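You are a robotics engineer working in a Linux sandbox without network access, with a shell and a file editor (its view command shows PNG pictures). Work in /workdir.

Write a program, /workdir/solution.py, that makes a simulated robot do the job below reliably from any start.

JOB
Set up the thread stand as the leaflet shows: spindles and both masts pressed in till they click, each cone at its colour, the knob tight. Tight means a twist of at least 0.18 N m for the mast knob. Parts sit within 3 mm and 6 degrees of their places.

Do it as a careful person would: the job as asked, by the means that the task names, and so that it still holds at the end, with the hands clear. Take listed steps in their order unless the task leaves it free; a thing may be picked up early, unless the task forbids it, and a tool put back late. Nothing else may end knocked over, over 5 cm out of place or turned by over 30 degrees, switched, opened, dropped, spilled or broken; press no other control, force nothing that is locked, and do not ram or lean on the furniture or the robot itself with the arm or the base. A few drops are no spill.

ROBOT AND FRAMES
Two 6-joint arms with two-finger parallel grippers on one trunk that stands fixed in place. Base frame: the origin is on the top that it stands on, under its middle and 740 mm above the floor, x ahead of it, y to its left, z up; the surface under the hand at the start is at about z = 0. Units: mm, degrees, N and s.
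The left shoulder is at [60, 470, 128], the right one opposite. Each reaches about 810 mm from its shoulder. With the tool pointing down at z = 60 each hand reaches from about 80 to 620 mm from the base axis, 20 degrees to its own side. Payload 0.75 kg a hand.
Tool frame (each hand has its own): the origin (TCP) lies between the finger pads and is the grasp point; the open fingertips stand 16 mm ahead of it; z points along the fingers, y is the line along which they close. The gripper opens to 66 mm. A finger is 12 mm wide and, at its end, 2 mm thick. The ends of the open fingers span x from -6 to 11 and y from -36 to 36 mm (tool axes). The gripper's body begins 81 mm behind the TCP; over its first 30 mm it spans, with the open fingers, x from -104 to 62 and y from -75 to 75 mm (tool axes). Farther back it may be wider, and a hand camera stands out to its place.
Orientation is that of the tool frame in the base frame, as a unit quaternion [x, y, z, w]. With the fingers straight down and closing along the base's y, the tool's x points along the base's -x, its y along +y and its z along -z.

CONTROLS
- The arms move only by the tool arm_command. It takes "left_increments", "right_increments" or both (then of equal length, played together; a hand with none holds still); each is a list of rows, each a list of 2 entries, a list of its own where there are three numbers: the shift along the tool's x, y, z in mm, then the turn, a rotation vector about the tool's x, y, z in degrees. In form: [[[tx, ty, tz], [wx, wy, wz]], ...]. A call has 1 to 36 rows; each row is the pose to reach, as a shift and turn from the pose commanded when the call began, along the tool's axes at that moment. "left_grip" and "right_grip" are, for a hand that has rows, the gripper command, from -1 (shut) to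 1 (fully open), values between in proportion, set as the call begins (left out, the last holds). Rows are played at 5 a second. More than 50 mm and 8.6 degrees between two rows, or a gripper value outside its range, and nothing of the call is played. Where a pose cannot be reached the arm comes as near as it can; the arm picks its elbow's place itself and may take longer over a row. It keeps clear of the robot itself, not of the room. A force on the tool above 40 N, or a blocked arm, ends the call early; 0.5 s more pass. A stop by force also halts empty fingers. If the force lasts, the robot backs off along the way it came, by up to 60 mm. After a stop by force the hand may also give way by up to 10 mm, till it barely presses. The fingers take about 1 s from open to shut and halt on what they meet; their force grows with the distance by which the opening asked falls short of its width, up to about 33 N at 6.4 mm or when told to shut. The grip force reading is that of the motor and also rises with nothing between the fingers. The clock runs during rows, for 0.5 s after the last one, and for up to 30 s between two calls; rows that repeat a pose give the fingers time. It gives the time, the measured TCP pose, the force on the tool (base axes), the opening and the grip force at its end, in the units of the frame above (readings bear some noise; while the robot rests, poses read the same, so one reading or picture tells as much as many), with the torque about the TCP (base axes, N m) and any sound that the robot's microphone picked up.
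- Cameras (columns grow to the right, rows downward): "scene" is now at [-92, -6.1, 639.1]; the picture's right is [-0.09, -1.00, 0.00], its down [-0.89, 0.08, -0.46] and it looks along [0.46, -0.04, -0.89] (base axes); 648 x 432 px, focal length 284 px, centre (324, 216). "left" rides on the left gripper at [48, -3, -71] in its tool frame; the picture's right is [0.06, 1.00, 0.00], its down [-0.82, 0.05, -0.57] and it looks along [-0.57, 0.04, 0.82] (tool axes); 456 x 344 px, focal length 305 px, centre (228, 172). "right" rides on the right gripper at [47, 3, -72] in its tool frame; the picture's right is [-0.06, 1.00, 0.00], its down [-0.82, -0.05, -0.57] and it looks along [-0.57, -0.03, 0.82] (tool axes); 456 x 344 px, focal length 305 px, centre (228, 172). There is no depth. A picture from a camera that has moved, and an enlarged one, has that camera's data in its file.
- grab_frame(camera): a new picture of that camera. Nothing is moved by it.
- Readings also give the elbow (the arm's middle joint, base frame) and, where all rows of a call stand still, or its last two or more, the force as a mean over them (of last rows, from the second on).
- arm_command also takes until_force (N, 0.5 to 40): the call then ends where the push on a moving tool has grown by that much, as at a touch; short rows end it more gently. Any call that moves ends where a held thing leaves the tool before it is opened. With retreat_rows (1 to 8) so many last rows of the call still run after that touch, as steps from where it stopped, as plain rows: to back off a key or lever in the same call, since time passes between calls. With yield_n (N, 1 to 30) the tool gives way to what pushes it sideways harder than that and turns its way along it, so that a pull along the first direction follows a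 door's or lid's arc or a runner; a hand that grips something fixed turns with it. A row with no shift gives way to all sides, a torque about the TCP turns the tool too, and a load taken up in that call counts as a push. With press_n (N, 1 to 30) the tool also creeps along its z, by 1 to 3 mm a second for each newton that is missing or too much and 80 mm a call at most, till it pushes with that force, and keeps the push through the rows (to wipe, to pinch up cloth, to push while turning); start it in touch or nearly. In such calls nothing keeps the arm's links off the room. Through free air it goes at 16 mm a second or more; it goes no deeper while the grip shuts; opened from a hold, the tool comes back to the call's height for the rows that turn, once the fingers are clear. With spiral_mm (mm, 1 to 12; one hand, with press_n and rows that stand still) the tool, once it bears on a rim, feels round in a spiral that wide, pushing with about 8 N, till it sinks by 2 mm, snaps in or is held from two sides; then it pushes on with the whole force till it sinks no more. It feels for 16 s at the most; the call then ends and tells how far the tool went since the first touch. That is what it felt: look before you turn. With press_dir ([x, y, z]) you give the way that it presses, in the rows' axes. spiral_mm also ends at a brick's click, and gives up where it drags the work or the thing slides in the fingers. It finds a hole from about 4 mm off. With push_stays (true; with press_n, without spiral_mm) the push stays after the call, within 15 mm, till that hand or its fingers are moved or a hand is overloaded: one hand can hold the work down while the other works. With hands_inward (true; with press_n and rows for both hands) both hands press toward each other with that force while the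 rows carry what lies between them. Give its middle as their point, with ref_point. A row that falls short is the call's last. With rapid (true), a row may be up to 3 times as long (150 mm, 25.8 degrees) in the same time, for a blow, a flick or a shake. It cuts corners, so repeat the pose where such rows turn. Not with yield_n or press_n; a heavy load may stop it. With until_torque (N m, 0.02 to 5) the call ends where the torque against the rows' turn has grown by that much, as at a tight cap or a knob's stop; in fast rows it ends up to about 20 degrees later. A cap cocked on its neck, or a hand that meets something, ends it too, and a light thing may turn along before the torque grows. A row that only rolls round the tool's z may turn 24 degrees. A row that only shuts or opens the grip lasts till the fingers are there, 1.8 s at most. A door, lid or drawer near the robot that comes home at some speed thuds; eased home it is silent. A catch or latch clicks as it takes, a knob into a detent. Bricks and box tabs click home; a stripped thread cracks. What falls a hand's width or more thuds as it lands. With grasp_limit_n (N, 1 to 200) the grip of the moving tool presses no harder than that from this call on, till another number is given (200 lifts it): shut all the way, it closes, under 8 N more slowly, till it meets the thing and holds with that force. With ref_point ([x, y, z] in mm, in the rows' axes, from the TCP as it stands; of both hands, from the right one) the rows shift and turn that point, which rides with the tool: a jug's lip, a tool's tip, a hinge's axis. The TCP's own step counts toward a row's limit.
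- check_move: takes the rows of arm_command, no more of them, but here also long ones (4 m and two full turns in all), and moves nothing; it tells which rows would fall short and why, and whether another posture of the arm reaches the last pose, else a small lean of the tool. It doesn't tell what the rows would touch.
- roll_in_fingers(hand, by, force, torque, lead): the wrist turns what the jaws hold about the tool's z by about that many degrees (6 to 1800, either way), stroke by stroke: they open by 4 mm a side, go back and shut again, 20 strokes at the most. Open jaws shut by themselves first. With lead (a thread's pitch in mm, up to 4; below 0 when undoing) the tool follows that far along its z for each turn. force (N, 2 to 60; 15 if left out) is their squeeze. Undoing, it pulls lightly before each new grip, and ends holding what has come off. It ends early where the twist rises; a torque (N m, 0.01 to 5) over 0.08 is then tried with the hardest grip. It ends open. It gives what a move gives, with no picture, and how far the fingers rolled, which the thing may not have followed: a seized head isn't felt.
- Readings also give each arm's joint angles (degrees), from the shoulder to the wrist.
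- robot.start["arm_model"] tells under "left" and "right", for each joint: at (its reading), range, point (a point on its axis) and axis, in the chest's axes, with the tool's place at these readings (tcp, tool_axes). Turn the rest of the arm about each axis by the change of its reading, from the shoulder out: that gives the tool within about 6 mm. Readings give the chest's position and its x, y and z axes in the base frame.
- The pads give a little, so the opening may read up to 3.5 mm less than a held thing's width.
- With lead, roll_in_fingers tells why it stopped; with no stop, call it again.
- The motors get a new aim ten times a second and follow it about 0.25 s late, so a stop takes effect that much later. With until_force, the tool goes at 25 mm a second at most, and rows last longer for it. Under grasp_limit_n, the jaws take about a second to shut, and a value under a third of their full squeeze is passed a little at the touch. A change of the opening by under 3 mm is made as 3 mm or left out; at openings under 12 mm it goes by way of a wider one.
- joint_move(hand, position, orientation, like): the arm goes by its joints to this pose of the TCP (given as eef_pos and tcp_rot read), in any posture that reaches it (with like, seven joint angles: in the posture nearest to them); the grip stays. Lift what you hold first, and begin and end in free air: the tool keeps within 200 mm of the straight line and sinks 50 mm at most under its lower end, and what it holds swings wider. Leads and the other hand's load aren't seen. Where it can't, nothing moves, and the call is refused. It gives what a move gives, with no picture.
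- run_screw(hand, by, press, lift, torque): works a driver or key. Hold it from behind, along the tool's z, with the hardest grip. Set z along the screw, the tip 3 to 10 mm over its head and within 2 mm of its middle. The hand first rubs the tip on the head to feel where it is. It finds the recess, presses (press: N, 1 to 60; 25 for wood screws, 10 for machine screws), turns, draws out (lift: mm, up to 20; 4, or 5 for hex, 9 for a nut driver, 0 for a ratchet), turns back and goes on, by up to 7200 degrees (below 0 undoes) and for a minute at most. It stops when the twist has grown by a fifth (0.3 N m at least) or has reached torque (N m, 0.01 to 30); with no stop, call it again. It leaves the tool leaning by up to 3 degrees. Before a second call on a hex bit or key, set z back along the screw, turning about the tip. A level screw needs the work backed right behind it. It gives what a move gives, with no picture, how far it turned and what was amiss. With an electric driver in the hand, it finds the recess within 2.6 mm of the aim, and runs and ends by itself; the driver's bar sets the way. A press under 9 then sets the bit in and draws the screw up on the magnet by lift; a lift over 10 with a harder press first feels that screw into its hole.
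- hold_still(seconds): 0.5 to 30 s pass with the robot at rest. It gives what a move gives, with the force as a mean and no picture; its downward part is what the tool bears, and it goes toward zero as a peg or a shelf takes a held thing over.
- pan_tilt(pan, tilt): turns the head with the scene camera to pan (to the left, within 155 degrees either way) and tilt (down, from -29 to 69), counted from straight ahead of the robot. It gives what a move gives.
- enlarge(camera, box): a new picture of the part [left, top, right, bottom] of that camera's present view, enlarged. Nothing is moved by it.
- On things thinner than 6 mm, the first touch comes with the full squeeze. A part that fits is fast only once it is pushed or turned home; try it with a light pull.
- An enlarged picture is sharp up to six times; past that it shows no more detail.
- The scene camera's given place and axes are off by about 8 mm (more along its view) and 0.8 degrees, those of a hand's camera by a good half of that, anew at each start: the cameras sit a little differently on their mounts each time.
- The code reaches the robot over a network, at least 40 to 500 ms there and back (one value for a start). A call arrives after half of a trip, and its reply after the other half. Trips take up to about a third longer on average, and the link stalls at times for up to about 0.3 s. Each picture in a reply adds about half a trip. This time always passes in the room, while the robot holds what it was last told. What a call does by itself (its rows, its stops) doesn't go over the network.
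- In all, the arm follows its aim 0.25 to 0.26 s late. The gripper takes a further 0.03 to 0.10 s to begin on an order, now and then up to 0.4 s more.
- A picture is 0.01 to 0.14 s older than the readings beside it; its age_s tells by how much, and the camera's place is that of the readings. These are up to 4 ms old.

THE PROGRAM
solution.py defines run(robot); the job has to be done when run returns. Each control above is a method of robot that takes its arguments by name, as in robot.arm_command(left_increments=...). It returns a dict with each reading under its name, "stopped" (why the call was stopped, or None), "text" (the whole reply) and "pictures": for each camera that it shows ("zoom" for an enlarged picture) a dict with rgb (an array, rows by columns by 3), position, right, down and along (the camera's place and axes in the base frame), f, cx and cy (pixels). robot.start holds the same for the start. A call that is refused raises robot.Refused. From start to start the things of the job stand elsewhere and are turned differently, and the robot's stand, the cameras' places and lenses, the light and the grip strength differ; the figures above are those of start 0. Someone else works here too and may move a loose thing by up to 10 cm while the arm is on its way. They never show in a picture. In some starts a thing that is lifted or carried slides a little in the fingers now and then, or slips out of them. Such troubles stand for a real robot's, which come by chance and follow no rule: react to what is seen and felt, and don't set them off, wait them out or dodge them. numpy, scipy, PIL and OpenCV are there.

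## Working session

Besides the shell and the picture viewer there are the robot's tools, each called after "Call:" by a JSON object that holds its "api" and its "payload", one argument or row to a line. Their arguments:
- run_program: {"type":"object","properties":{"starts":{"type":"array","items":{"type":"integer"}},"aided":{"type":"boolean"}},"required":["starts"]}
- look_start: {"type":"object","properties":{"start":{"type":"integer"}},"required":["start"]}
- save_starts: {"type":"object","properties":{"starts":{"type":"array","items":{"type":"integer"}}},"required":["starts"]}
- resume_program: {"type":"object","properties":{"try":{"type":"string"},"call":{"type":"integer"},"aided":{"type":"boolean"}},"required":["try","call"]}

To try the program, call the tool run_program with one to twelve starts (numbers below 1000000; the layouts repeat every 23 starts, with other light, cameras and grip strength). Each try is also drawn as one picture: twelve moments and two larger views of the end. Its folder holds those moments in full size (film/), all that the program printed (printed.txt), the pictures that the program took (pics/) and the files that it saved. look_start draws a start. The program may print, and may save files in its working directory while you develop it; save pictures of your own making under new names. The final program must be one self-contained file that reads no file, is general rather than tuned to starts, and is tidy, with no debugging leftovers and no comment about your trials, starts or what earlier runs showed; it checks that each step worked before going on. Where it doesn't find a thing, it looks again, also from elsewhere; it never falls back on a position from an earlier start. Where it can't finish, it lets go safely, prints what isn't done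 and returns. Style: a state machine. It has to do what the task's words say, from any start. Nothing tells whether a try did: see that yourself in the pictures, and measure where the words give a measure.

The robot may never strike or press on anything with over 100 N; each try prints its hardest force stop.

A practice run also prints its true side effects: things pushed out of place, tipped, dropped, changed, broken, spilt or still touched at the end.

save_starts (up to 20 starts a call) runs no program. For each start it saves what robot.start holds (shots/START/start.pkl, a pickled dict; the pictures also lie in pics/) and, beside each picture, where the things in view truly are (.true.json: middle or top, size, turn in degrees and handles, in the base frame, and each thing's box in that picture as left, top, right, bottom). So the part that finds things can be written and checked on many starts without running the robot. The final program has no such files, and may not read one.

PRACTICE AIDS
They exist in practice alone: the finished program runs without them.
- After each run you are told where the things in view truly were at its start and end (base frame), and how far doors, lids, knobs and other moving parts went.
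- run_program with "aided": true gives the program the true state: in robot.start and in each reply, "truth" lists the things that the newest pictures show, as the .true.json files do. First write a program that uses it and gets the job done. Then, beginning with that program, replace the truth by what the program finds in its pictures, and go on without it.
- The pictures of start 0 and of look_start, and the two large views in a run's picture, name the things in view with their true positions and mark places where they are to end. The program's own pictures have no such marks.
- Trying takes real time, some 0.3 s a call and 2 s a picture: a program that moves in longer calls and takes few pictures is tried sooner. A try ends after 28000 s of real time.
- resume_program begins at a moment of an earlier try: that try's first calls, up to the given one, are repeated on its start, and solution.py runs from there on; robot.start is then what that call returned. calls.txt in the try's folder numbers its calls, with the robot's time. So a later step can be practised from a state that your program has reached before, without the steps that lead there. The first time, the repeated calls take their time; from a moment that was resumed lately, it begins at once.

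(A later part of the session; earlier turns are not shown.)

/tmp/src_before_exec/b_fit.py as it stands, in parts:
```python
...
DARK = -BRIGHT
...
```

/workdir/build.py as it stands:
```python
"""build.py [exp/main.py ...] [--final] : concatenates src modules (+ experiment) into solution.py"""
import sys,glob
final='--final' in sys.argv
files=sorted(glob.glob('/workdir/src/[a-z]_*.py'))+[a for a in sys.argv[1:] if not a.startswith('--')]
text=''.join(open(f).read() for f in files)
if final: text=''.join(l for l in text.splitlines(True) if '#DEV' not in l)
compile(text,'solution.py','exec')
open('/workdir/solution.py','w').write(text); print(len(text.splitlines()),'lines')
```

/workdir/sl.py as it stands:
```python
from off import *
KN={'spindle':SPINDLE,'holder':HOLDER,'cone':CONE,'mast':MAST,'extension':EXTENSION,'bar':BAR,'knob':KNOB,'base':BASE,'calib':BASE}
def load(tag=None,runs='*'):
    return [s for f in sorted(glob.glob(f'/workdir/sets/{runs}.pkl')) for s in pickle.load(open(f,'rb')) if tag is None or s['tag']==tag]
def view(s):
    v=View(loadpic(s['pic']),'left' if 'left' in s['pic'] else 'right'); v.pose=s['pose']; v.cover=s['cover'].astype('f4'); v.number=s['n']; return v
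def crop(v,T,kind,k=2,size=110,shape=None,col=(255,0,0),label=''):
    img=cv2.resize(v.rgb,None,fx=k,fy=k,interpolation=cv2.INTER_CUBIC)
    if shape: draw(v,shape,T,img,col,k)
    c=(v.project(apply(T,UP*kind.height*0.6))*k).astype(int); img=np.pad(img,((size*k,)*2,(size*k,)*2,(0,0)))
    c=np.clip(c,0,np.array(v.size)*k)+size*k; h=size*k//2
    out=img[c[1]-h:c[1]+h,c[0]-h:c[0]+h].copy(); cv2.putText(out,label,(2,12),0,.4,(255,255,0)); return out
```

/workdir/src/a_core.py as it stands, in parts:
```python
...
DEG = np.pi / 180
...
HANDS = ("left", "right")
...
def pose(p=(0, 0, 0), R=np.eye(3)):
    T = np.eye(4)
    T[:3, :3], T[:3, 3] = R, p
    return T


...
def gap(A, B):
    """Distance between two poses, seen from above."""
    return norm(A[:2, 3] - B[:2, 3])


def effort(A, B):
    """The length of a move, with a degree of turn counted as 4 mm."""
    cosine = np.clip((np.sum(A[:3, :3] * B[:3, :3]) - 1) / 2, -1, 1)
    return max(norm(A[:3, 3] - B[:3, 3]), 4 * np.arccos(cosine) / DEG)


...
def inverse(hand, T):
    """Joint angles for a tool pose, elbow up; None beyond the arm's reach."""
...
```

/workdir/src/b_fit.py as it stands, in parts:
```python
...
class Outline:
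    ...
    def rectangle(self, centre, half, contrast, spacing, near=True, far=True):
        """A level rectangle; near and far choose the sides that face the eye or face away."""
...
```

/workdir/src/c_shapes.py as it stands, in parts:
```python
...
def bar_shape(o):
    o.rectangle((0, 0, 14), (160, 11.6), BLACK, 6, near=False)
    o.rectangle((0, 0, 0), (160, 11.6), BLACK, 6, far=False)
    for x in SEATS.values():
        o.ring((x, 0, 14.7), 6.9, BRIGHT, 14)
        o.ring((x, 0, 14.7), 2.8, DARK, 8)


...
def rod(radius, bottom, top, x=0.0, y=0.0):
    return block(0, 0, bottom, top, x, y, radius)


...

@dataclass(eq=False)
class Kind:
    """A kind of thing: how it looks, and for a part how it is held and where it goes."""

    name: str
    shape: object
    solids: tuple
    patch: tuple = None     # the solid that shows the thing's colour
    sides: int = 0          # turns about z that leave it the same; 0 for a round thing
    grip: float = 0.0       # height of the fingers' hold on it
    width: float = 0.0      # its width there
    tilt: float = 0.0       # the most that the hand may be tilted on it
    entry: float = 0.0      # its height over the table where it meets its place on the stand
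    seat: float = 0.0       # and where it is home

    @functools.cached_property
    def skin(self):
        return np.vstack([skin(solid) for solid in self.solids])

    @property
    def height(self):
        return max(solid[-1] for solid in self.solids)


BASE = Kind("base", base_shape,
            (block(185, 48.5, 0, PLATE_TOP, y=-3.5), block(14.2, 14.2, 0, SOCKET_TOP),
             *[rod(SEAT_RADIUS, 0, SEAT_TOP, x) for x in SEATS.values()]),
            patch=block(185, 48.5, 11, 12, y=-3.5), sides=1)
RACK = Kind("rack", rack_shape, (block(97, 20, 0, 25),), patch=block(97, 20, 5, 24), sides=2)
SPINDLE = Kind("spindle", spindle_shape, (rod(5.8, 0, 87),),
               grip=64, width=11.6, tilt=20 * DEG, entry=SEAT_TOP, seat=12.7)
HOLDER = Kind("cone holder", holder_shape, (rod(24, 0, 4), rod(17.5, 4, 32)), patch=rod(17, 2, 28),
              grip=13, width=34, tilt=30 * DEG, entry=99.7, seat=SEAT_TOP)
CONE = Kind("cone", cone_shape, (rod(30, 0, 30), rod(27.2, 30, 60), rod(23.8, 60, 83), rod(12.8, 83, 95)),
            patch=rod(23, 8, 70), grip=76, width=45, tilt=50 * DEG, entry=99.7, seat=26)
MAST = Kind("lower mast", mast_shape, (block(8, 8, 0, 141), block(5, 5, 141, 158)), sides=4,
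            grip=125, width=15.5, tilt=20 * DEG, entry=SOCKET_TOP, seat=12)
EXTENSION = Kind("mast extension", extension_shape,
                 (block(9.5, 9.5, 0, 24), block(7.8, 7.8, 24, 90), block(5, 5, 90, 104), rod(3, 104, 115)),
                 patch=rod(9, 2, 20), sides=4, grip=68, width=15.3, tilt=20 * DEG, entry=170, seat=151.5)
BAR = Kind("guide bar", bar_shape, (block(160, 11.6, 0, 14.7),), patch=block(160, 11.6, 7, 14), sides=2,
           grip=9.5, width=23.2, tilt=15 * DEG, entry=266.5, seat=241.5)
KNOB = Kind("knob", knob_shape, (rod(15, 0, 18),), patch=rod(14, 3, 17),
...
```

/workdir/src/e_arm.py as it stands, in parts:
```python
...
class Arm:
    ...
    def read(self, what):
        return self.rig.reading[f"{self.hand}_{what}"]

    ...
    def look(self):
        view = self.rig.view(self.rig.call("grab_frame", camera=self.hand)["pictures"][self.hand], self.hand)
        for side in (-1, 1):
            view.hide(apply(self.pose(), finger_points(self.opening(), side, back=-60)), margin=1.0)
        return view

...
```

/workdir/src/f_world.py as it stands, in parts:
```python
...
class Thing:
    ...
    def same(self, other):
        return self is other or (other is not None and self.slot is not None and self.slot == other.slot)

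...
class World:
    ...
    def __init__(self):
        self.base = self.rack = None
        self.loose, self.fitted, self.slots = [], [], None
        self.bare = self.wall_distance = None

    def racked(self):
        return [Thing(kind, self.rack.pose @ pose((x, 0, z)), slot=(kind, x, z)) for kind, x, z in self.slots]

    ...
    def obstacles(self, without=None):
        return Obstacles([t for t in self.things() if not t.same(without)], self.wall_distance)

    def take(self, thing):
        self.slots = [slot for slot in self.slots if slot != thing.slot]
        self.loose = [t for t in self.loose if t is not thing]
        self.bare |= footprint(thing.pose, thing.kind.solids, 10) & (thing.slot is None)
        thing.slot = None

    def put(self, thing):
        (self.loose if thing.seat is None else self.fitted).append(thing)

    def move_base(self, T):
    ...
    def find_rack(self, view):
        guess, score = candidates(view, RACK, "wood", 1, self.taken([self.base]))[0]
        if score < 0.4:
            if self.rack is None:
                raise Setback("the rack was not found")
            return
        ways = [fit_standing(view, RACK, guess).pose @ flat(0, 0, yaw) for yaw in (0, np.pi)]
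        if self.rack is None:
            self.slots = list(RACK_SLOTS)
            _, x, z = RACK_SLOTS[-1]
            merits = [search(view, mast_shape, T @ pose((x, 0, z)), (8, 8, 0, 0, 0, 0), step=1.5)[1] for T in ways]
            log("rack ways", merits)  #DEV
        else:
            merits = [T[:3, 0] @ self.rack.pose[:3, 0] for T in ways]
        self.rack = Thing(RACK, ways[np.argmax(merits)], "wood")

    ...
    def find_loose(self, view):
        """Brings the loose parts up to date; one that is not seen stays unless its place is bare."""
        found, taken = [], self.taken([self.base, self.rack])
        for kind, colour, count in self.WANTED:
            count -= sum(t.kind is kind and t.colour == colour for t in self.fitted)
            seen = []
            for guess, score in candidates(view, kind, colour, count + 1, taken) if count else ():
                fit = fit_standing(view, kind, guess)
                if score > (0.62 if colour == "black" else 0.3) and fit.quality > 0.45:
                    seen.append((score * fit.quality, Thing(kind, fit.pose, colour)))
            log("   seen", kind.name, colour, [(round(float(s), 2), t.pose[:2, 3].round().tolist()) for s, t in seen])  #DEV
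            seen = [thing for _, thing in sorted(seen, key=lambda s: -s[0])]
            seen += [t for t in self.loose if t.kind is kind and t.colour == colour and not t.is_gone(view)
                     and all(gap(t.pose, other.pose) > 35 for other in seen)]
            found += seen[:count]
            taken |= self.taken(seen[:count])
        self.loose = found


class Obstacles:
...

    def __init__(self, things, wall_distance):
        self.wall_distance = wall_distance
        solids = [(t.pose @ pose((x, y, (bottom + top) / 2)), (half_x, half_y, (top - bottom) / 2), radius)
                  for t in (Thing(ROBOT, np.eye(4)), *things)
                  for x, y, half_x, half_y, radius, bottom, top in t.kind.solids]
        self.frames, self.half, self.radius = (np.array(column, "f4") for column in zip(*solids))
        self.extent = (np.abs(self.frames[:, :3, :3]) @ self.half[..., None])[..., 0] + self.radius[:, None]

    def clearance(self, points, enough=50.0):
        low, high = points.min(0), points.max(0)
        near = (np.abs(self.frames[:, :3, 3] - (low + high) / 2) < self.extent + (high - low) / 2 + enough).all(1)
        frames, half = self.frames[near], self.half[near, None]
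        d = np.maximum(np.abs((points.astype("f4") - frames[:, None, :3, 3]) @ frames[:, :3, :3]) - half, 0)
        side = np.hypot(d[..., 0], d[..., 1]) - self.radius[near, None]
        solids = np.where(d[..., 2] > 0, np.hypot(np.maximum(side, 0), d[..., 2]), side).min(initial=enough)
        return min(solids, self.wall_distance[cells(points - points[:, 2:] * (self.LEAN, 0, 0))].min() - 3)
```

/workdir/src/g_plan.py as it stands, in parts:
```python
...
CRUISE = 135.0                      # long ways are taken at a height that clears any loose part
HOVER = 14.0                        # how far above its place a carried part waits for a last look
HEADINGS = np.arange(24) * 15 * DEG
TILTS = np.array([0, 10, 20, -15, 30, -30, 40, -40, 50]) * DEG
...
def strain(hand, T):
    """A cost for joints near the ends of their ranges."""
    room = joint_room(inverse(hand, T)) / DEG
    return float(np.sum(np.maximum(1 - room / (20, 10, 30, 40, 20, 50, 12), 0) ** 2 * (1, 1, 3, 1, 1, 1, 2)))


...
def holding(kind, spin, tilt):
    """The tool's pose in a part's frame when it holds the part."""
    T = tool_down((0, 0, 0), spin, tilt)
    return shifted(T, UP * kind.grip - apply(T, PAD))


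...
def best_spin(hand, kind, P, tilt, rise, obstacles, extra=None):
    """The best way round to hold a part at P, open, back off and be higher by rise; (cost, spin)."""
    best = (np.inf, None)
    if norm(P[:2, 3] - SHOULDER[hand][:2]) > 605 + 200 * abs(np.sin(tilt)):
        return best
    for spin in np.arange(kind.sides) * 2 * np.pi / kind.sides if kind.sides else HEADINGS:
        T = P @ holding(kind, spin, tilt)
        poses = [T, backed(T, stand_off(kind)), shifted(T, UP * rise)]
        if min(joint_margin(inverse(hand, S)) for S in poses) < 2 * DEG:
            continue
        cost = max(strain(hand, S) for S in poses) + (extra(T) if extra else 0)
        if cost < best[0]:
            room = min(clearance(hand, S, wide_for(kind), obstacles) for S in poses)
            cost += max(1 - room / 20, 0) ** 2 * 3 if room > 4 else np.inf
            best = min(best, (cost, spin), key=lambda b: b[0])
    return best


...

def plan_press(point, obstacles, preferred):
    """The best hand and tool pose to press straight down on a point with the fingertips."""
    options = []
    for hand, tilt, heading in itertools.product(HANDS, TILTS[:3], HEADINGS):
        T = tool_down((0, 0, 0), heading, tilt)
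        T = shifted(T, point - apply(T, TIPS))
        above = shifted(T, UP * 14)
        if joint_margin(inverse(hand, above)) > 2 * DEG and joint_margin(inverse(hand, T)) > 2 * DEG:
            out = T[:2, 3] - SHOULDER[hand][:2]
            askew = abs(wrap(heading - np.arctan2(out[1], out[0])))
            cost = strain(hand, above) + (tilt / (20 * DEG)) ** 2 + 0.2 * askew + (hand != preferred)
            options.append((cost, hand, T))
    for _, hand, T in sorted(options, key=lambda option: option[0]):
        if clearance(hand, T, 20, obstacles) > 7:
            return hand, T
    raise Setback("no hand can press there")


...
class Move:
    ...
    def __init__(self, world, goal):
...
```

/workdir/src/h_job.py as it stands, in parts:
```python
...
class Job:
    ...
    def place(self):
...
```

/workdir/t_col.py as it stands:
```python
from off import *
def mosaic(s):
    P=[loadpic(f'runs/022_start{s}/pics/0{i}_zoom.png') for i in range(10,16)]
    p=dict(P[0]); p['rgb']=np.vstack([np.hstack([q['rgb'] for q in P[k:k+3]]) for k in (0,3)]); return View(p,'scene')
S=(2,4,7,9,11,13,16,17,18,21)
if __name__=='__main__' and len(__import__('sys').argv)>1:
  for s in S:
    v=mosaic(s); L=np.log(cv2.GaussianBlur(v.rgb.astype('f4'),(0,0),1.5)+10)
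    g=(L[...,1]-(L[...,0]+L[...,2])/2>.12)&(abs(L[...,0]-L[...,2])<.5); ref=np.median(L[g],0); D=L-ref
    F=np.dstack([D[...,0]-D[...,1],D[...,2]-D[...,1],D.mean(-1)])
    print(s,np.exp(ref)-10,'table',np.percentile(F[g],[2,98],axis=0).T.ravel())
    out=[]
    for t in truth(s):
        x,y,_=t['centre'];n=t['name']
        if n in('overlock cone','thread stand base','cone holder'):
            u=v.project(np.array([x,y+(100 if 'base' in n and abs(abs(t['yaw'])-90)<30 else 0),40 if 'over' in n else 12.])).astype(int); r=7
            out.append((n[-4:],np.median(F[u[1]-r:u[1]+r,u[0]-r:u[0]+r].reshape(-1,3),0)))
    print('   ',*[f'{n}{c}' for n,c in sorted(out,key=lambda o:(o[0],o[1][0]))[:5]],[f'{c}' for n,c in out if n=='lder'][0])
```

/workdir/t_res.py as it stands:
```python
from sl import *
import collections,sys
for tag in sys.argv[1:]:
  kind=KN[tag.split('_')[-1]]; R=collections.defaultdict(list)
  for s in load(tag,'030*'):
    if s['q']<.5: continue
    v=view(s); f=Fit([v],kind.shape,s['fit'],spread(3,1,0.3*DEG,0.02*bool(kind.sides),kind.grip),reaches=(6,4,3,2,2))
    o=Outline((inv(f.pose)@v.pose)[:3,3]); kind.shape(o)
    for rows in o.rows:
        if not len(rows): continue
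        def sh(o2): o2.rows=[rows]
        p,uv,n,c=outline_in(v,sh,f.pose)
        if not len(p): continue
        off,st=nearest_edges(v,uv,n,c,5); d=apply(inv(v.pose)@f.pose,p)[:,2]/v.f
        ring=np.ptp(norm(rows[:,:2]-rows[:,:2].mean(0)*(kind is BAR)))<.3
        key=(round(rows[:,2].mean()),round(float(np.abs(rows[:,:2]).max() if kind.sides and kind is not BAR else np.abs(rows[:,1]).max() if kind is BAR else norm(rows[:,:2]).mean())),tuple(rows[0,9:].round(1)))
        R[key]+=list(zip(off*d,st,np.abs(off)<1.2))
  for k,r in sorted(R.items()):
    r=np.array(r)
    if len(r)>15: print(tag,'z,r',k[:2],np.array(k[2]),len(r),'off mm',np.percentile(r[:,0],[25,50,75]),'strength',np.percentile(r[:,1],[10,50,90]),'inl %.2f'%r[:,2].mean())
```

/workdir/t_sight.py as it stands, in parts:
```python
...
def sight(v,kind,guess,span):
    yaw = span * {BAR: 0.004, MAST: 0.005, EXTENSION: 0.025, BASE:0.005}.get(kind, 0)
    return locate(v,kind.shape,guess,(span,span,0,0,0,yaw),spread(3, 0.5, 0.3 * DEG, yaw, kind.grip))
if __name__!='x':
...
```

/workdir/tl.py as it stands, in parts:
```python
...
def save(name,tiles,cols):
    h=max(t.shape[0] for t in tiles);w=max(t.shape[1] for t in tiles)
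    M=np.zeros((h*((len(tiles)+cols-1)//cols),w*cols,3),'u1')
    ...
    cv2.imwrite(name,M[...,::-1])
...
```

```bash
cd /workdir && python3 - <<'E'
p='src/f_world.py'; s=open(p).read()
s=s.replace("step=1.5)[1] for T in ways]","step=1.5)[0][1] for T in ways]")
s=s.replace('''        self.base = self.rack = None
''','''        self.base = self.rack = self.carried = None
''')
s=s.replace('''        self.bare = self.wall_distance = None

''','''        self.bare = self.wall_distance = None
        self.shunned = []   # tool poses at which something went wrong

''',1)
s=s.replace("if not t.same(without)], self.wall_distance)","if not t.same(without)], self.wall_distance, self.shunned)")
s=s.replace('''        thing.slot = None

    def put(self, thing):
        (self.loose if thing.seat is None else self.fitted).append(thing)
''','''        self.carried = thing

    def put(self, thing):
        self.carried = None
        if thing.slot:
            self.slots.append(thing.slot)
        else:
            (self.loose if thing.seat is None else self.fitted).append(thing)
''')
s=s.replace("count -= sum(t.kind is kind and t.colour == colour for t in self.fitted)","count -= sum(t.kind is kind and t.colour == colour for t in (*self.fitted, self.carried) if t)")
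s=s.replace('''    def __init__(self, things, wall_distance):
        self.wall_distance = wall_distance
''','''    def __init__(self, things, wall_distance, shunned=()):
        self.wall_distance, self.shunned = wall_distance, shunned
''')
s=s.replace('''    def clearance(self, points''','''    def dislike(self, T):
        return sum(2.0 for S in self.shunned if gap(S, T) < 60 and effort(pose(R=S[:3, :3]), pose(R=T[:3, :3])) < 100)

    def clearance(self, points''')
open(p,'w').write(s)

p='src/g_plan.py'; s=open(p).read()
s=s.replace('''HOVER = 14.0                        # how far above its place a carried part waits for a last look
''','')
s=s.replace("cost = max(strain(hand, S) for S in poses) + (extra(T) if extra else 0)","cost = max(strain(hand, S) for S in poses) + obstacles.dislike(T) + (extra(T) if extra else 0)")
a=s.index("@dataclass\nclass Carry"); b=s.index("def plan_press")
s=s[:a]+'''@dataclass
class Carry:
    """One hand takes a thing and sets it down at goal: on the stand at seat, in the rack, or on the table."""

    thing: Thing
    goal: np.ndarray
    seat: float
    hand: str
    tilt: float
    cost: float = 0.0
    pick_spin: float = 0.0
    place_spin: float = 0.0
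    slot: tuple = None

    def depth(self):
        """How far the part sinks into its place."""
        kind = self.thing.kind
        return RACK.height - self.slot[2] if self.slot else 0 if self.seat is None else kind.entry - kind.seat

    def rise_at_pick(self):
        return 35 if self.thing.slot else 20

    def rise_at_goal(self):
        """How far above its place the part waits for a last look."""
        return self.depth() + (24 if self.goal[2, 3] < 100 else 14)

    def plan_placing(self, obstacles):
        cost, self.place_spin = best_spin(self.hand, self.thing.kind, self.goal, self.tilt, self.rise_at_goal(), obstacles)
        self.cost += cost
        return cost < np.inf


def plan_carry(thing, goal, seat, obstacles):
    """The best way for one hand to carry a thing to goal; None if there is none."""
    kind, best = thing.kind, None
    for tilt, hand in itertools.product(TILTS[(TILTS >= kind.tilts[0] - 1e-6) & (TILTS <= kind.tilts[1] + 1e-6)], HANDS):
        carry = Carry(thing, goal, seat, hand, tilt, (tilt / (30 * DEG)) ** 2)
        if (best and best.cost < carry.cost) or not carry.plan_placing(obstacles):
            continue
        roll = inverse(hand, goal @ holding(kind, carry.place_spin, tilt))[5]
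        cost, carry.pick_spin = best_spin(hand, kind, thing.pose, tilt, carry.rise_at_pick(), obstacles,
                                          lambda T: 0.05 * abs(inverse(hand, T)[5] - roll))
        carry.cost += cost
        if carry.cost < (best.cost if best else np.inf):
            best = carry
    return best


'''+s[b:]
s=s.replace("+ 0.2 * askew + (hand != preferred)","+ 0.2 * askew + (hand != preferred)\n            cost += obstacles.dislike(T)")
open(p,'w').write(s)

p='src/c_shapes.py'; s=open(p).read()
s=s.replace("    tilt: float = 0.0       # the most that the hand may be tilted on it","    tilts: tuple = None     # how far the hand may be tilted on it, backward and forward")
s=s.replace("grip=64, width=11.6, tilt=20 * DEG","grip=64, width=11.6, tilts=(-20 * DEG, 20 * DEG)")
s=s.replace("grip=13, width=34, tilt=30 * DEG","grip=15.5, width=34, tilts=(-15 * DEG, 30 * DEG)")
s=s.replace("grip=76, width=45, tilt=50 * DEG","grip=72, width=45.5, tilts=(-40 * DEG, 50 * DEG)")
s=s.replace("tilt=20 * DEG","tilts=(-20 * DEG, 20 * DEG)").replace("tilt=15 * DEG","tilts=(-15 * DEG, 15 * DEG)").replace("tilt=30 * DEG","tilts=(-30 * DEG, 30 * DEG)")
s=s.replace("rod(24, 0, 4), rod(17.5, 4, 32)","rod(24, 0, 5), rod(17.5, 5, 32)")
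s=s.replace("""    o.rectangle((0, 0, 0), (160, 11.6), BLACK, 6, far=False)
""","""    o.rectangle((0, 0, 0), (160, 11.6), BLACK, 6, far=False)
    o.rectangle((0, 0, 12), (5.6, 5.6), DARK, 2.5)
""")
open(p,'w').write(s)
E
sed -i 's/    return locate(v,kind.shape,guess,(span,span,0,0,0,yaw),spread(3, 0.5, /    return locate(v,kind.shape,guess,(span,span,0,0,0,yaw),spread(3, kind.width\/12, /' t_sight.py; python3 t_res.py bar held_bar | grep "z,r (1[0-3]"; python3 - <<'E'
from sl import *
S=[s for s in load('bar')+load('held_bar') if s['q']>.7][:12]
save('view/m.png',[crop(view(s),s['fit'],BAR,3,90,shape=bar_shape) for s in S],6)
E
```

```text
bar z,r (12, 4) [-0.3 -0.3 -0.3] 108 off mm [-1.02 -0.16  0.09] strength [0.07 0.23 0.53] inl 0.44
bar z,r (12, 6) [-0.3 -0.3 -0.3] 104 off mm [-0.93 -0.64 -0.28] strength [0.14 0.26 0.49] inl 0.25
held_bar z,r (12, 4) [-0.3 -0.3 -0.3] 32 off mm [-0.03  0.24  0.59] strength [0.02 0.07 0.25] inl 0.41
held_bar z,r (12, 6) [-0.3 -0.3 -0.3] 30 off mm [-0.71  0.02  0.62] strength [0.02 0.15 0.27] inl 0.20
```

View /workdir/view/m.png

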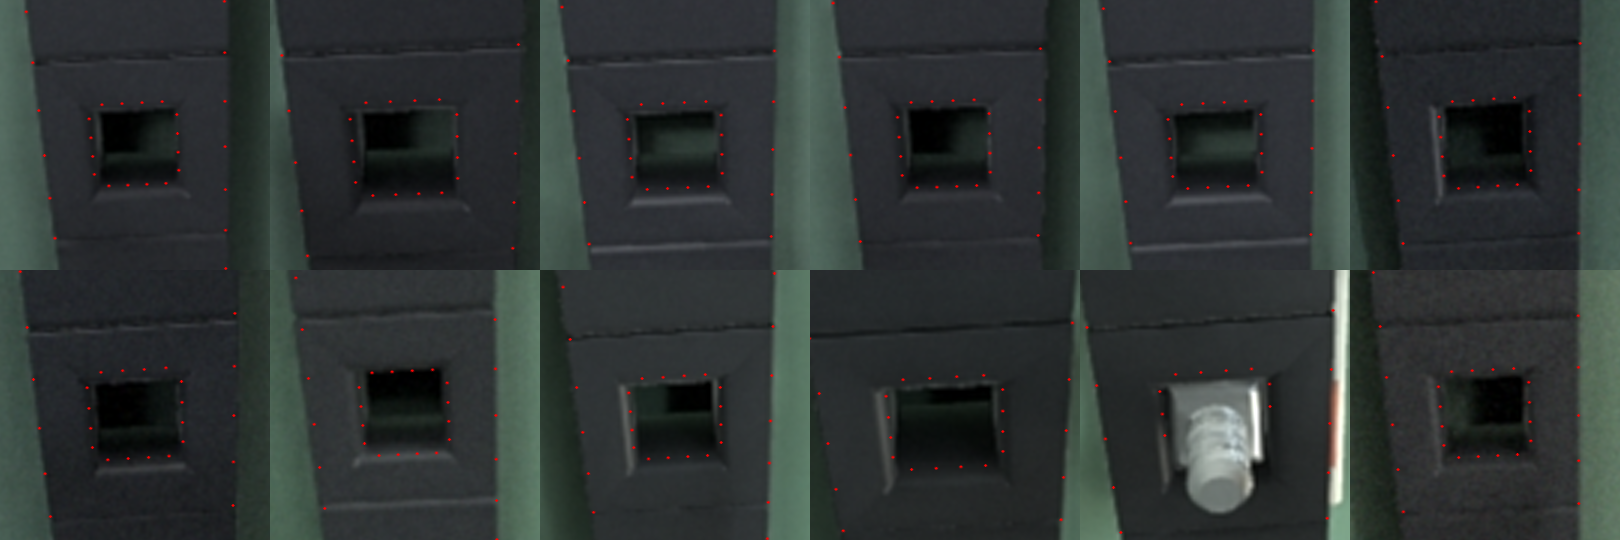

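```bash
cd /workdir && python3 - <<'E'
p='src/h_job.py'; s=open(p).read()
s=s.replace("""                carry.thing.seat, carry.thing.slot, self.doubtful = carry.seat, None, carry.thing
""","""                self.doubtful = Thing(carry.thing.kind, carry.goal, carry.thing.colour, seat=carry.seat)
""")
open(p,'w').write(s)
E
cat t_plan.py | head -12; (python3 t_sim.py 0 1 2 3 4 5 6 7 8 9 10 11 > /tmp/a.txt 2>&1 &) ; python3 t_sim.py 12 13 14 15 16 17 18 19 20 21 22 > /tmp/b.txt 2>&1; sleep 15; cat /tmp/a.txt /tmp/b.txt | cut -c1-200
```

```text
from t_col import *
import off,time,sys
off.LOG=open('/dev/null','w')
def world_of(s):
    if s in S: v=mosaic(s)
    else: v=View(start(s)['pictures']['scene'],'scene'); v=View({**start(s)['pictures']['scene'],'rgb':cv2.resize(v.rgb,None,fx=3,fy=3,interpolation=cv2.INTER_CUBIC),'f':v.f*3,'cx':972,'cy':648},'scene')
    w=World()
    tr=truth(s);P=lambda t:flat(*t['centre'][:2],t['yaw']*DEG)
    by=lambda n:[t for t in tr if t['name'].endswith(n)]
    w.base=Thing(BASE,P(by('base')[0])@pose((0,3.5,0)),'white'); w.rack=Thing(RACK,P(by('lower mast')[0])@pose((-77,0,0)),'wood'); w.slots=list(RACK_SLOTS)
    w.bare=v.shows('table',level(0))[1];w.find_walls(v);w.find_loose(v)
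    if s not in S: w.bare|=(GRID[...,0]>380)&(GRID[...,0]<730)&(GRID[...,1]<0)&(GRID[...,1]>-540)&v.shows('black',level(0))[1]
0 11s pullr pr10 >conL-30 conL40 conL10 conL10 conR0 pr10 knoR-30(2.6)
1 12s >barR0 pulll pullr conR30 conL-30 conL20 conL20 knoR10
2 13s >holR0 >barL0 pulll pr10 >conL0 conL50(3.7) conL30 conL10 conR-15 pr10 knoR10
3 11s >holR0 pulll >conL-40 conL40 conL-15 conL0 conR10 knoR-30
4 16s >knoR0 >holL0 >barR0 pullr pullr pulll pr10 conL40 conL30 conL20 conL20 pr10 knoR10
5 12s pullr pr10 >conL-30 conL40 conL20 conL10 conR0 pr10 knoR10
6 11s >holR0 pulll >conL10 conL50(3.2) conL20 conL0 conR0 knoR10
7 16s >holR0 >holL0 >barR0 pulll pullr pullr conL40 conL20 conL20 conL10 knoR10
8 10s >barR0 pulll pulll >conL-15 conL30 conL10 conL0 conR10 pr10 knoR-15
9 12s >barR0 pullr conR40(2.6) conR40 conL30 conL20 pr10 knoR-15
10 10s >barR0 pullr pullr pulll pr10 holR30(2.5) conL-40 conL20 conL10 conL10 knoR-15
12 11s pullr pr10 conL50(4.5) conL30 conL-15 conL0 pr10 missing knob
13 13s >barL0 pullr pullr pr10 conL-40 conL20 conL-30 conL0 pr10 knoR-15
14 11s >holR0 >barR0 pullr pr10 holR-15(3.0) conR30 conL30 conL-40 conL20 pr10 knoR10
15 12s >barR0 pullr pullr pr10 conL-40 conL20 conL-15 conL0 pr10 knoR10
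16 10s >barR0 pullr pr10 conL40(2.9) conL30 conL10 conL0 pr10 knoR10
17 10s pullr pulll pr10 >conL10 conL50(3.1) conL-30 conL0 conR0 missing knob
18 13s >barR0 pulll pullr conL30 conL30 conL30 conL30 knoR-15
19 12s >barL0 pulll pullr conL30 conL-30 conL20 conL20 knoR-15
20 12s >holR0 >barR0 pulll pullr pr10 >conL0 conL40 conL-30 conL0 conR0 pr10 knoR-15
21 9s pulll pr10 holR30(2.6) >conL0 conL50(3.1) conL20 conL10 conR0 pr10 knoR10
22 9s >extR0 pullr pr10 >conL-30 conL50(3.1) conL-30 conL10 conR0 knoR-30(2.5)
```

```bash
cd /workdir && ls && python3 build.py && wc -l solution.py src/*.py && ls resume.pkl
```

```text
build.py
cal.pkl
cal2.pkl
dm.py
exp
geo.py
mk_set.py
mont.py
mounts.pkl
off.py
ov.py
pics
pnp.pkl
pnp2.pkl
runs
sets
shots
sl.py
solution.py
src
src_bak7
start0
t1.py
t2.py
t_base.py
t_cal.py
t_cal2.py
t_chk.py
t_chk2.py
t_chk3.py
t_chk4.py
t_chk5.py
t_chk6.py
t_col.py
t_cone.py
t_fin.py
t_fric.py
t_geo.py
t_geo2.py
t_grip.py
t_held.py
t_kin.py
t_list.py
t_near.py
t_plan.py
t_res.py
t_route.py
t_sight.py
t_sim.py
t_sur.py
t_top.py
t_tr.py
t_tr2.py
t_tr3.py
t_tr4.py
t_tr5.py
t_tr6.py
t_wall.py
t_why.py
t_wr.py
t_z.py
tl.py
view
worlds.pkl
2145 lines
  2145 solution.py
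   192 src/a_core.py
   273 src/b_fit.py
   190 src/c_shapes.py
    81 src/d_rig.py
   218 src/e_arm.py
   241 src/f_world.py
   493 src/g_plan.py
   420 src/h_job.py
    37 src/i_dev.py
    15 src/kin0.py
    77 src/v0.py
    39 src/xlib.py
  4421 totalls: cannot access 'resume.pkl': No such file or directory
```

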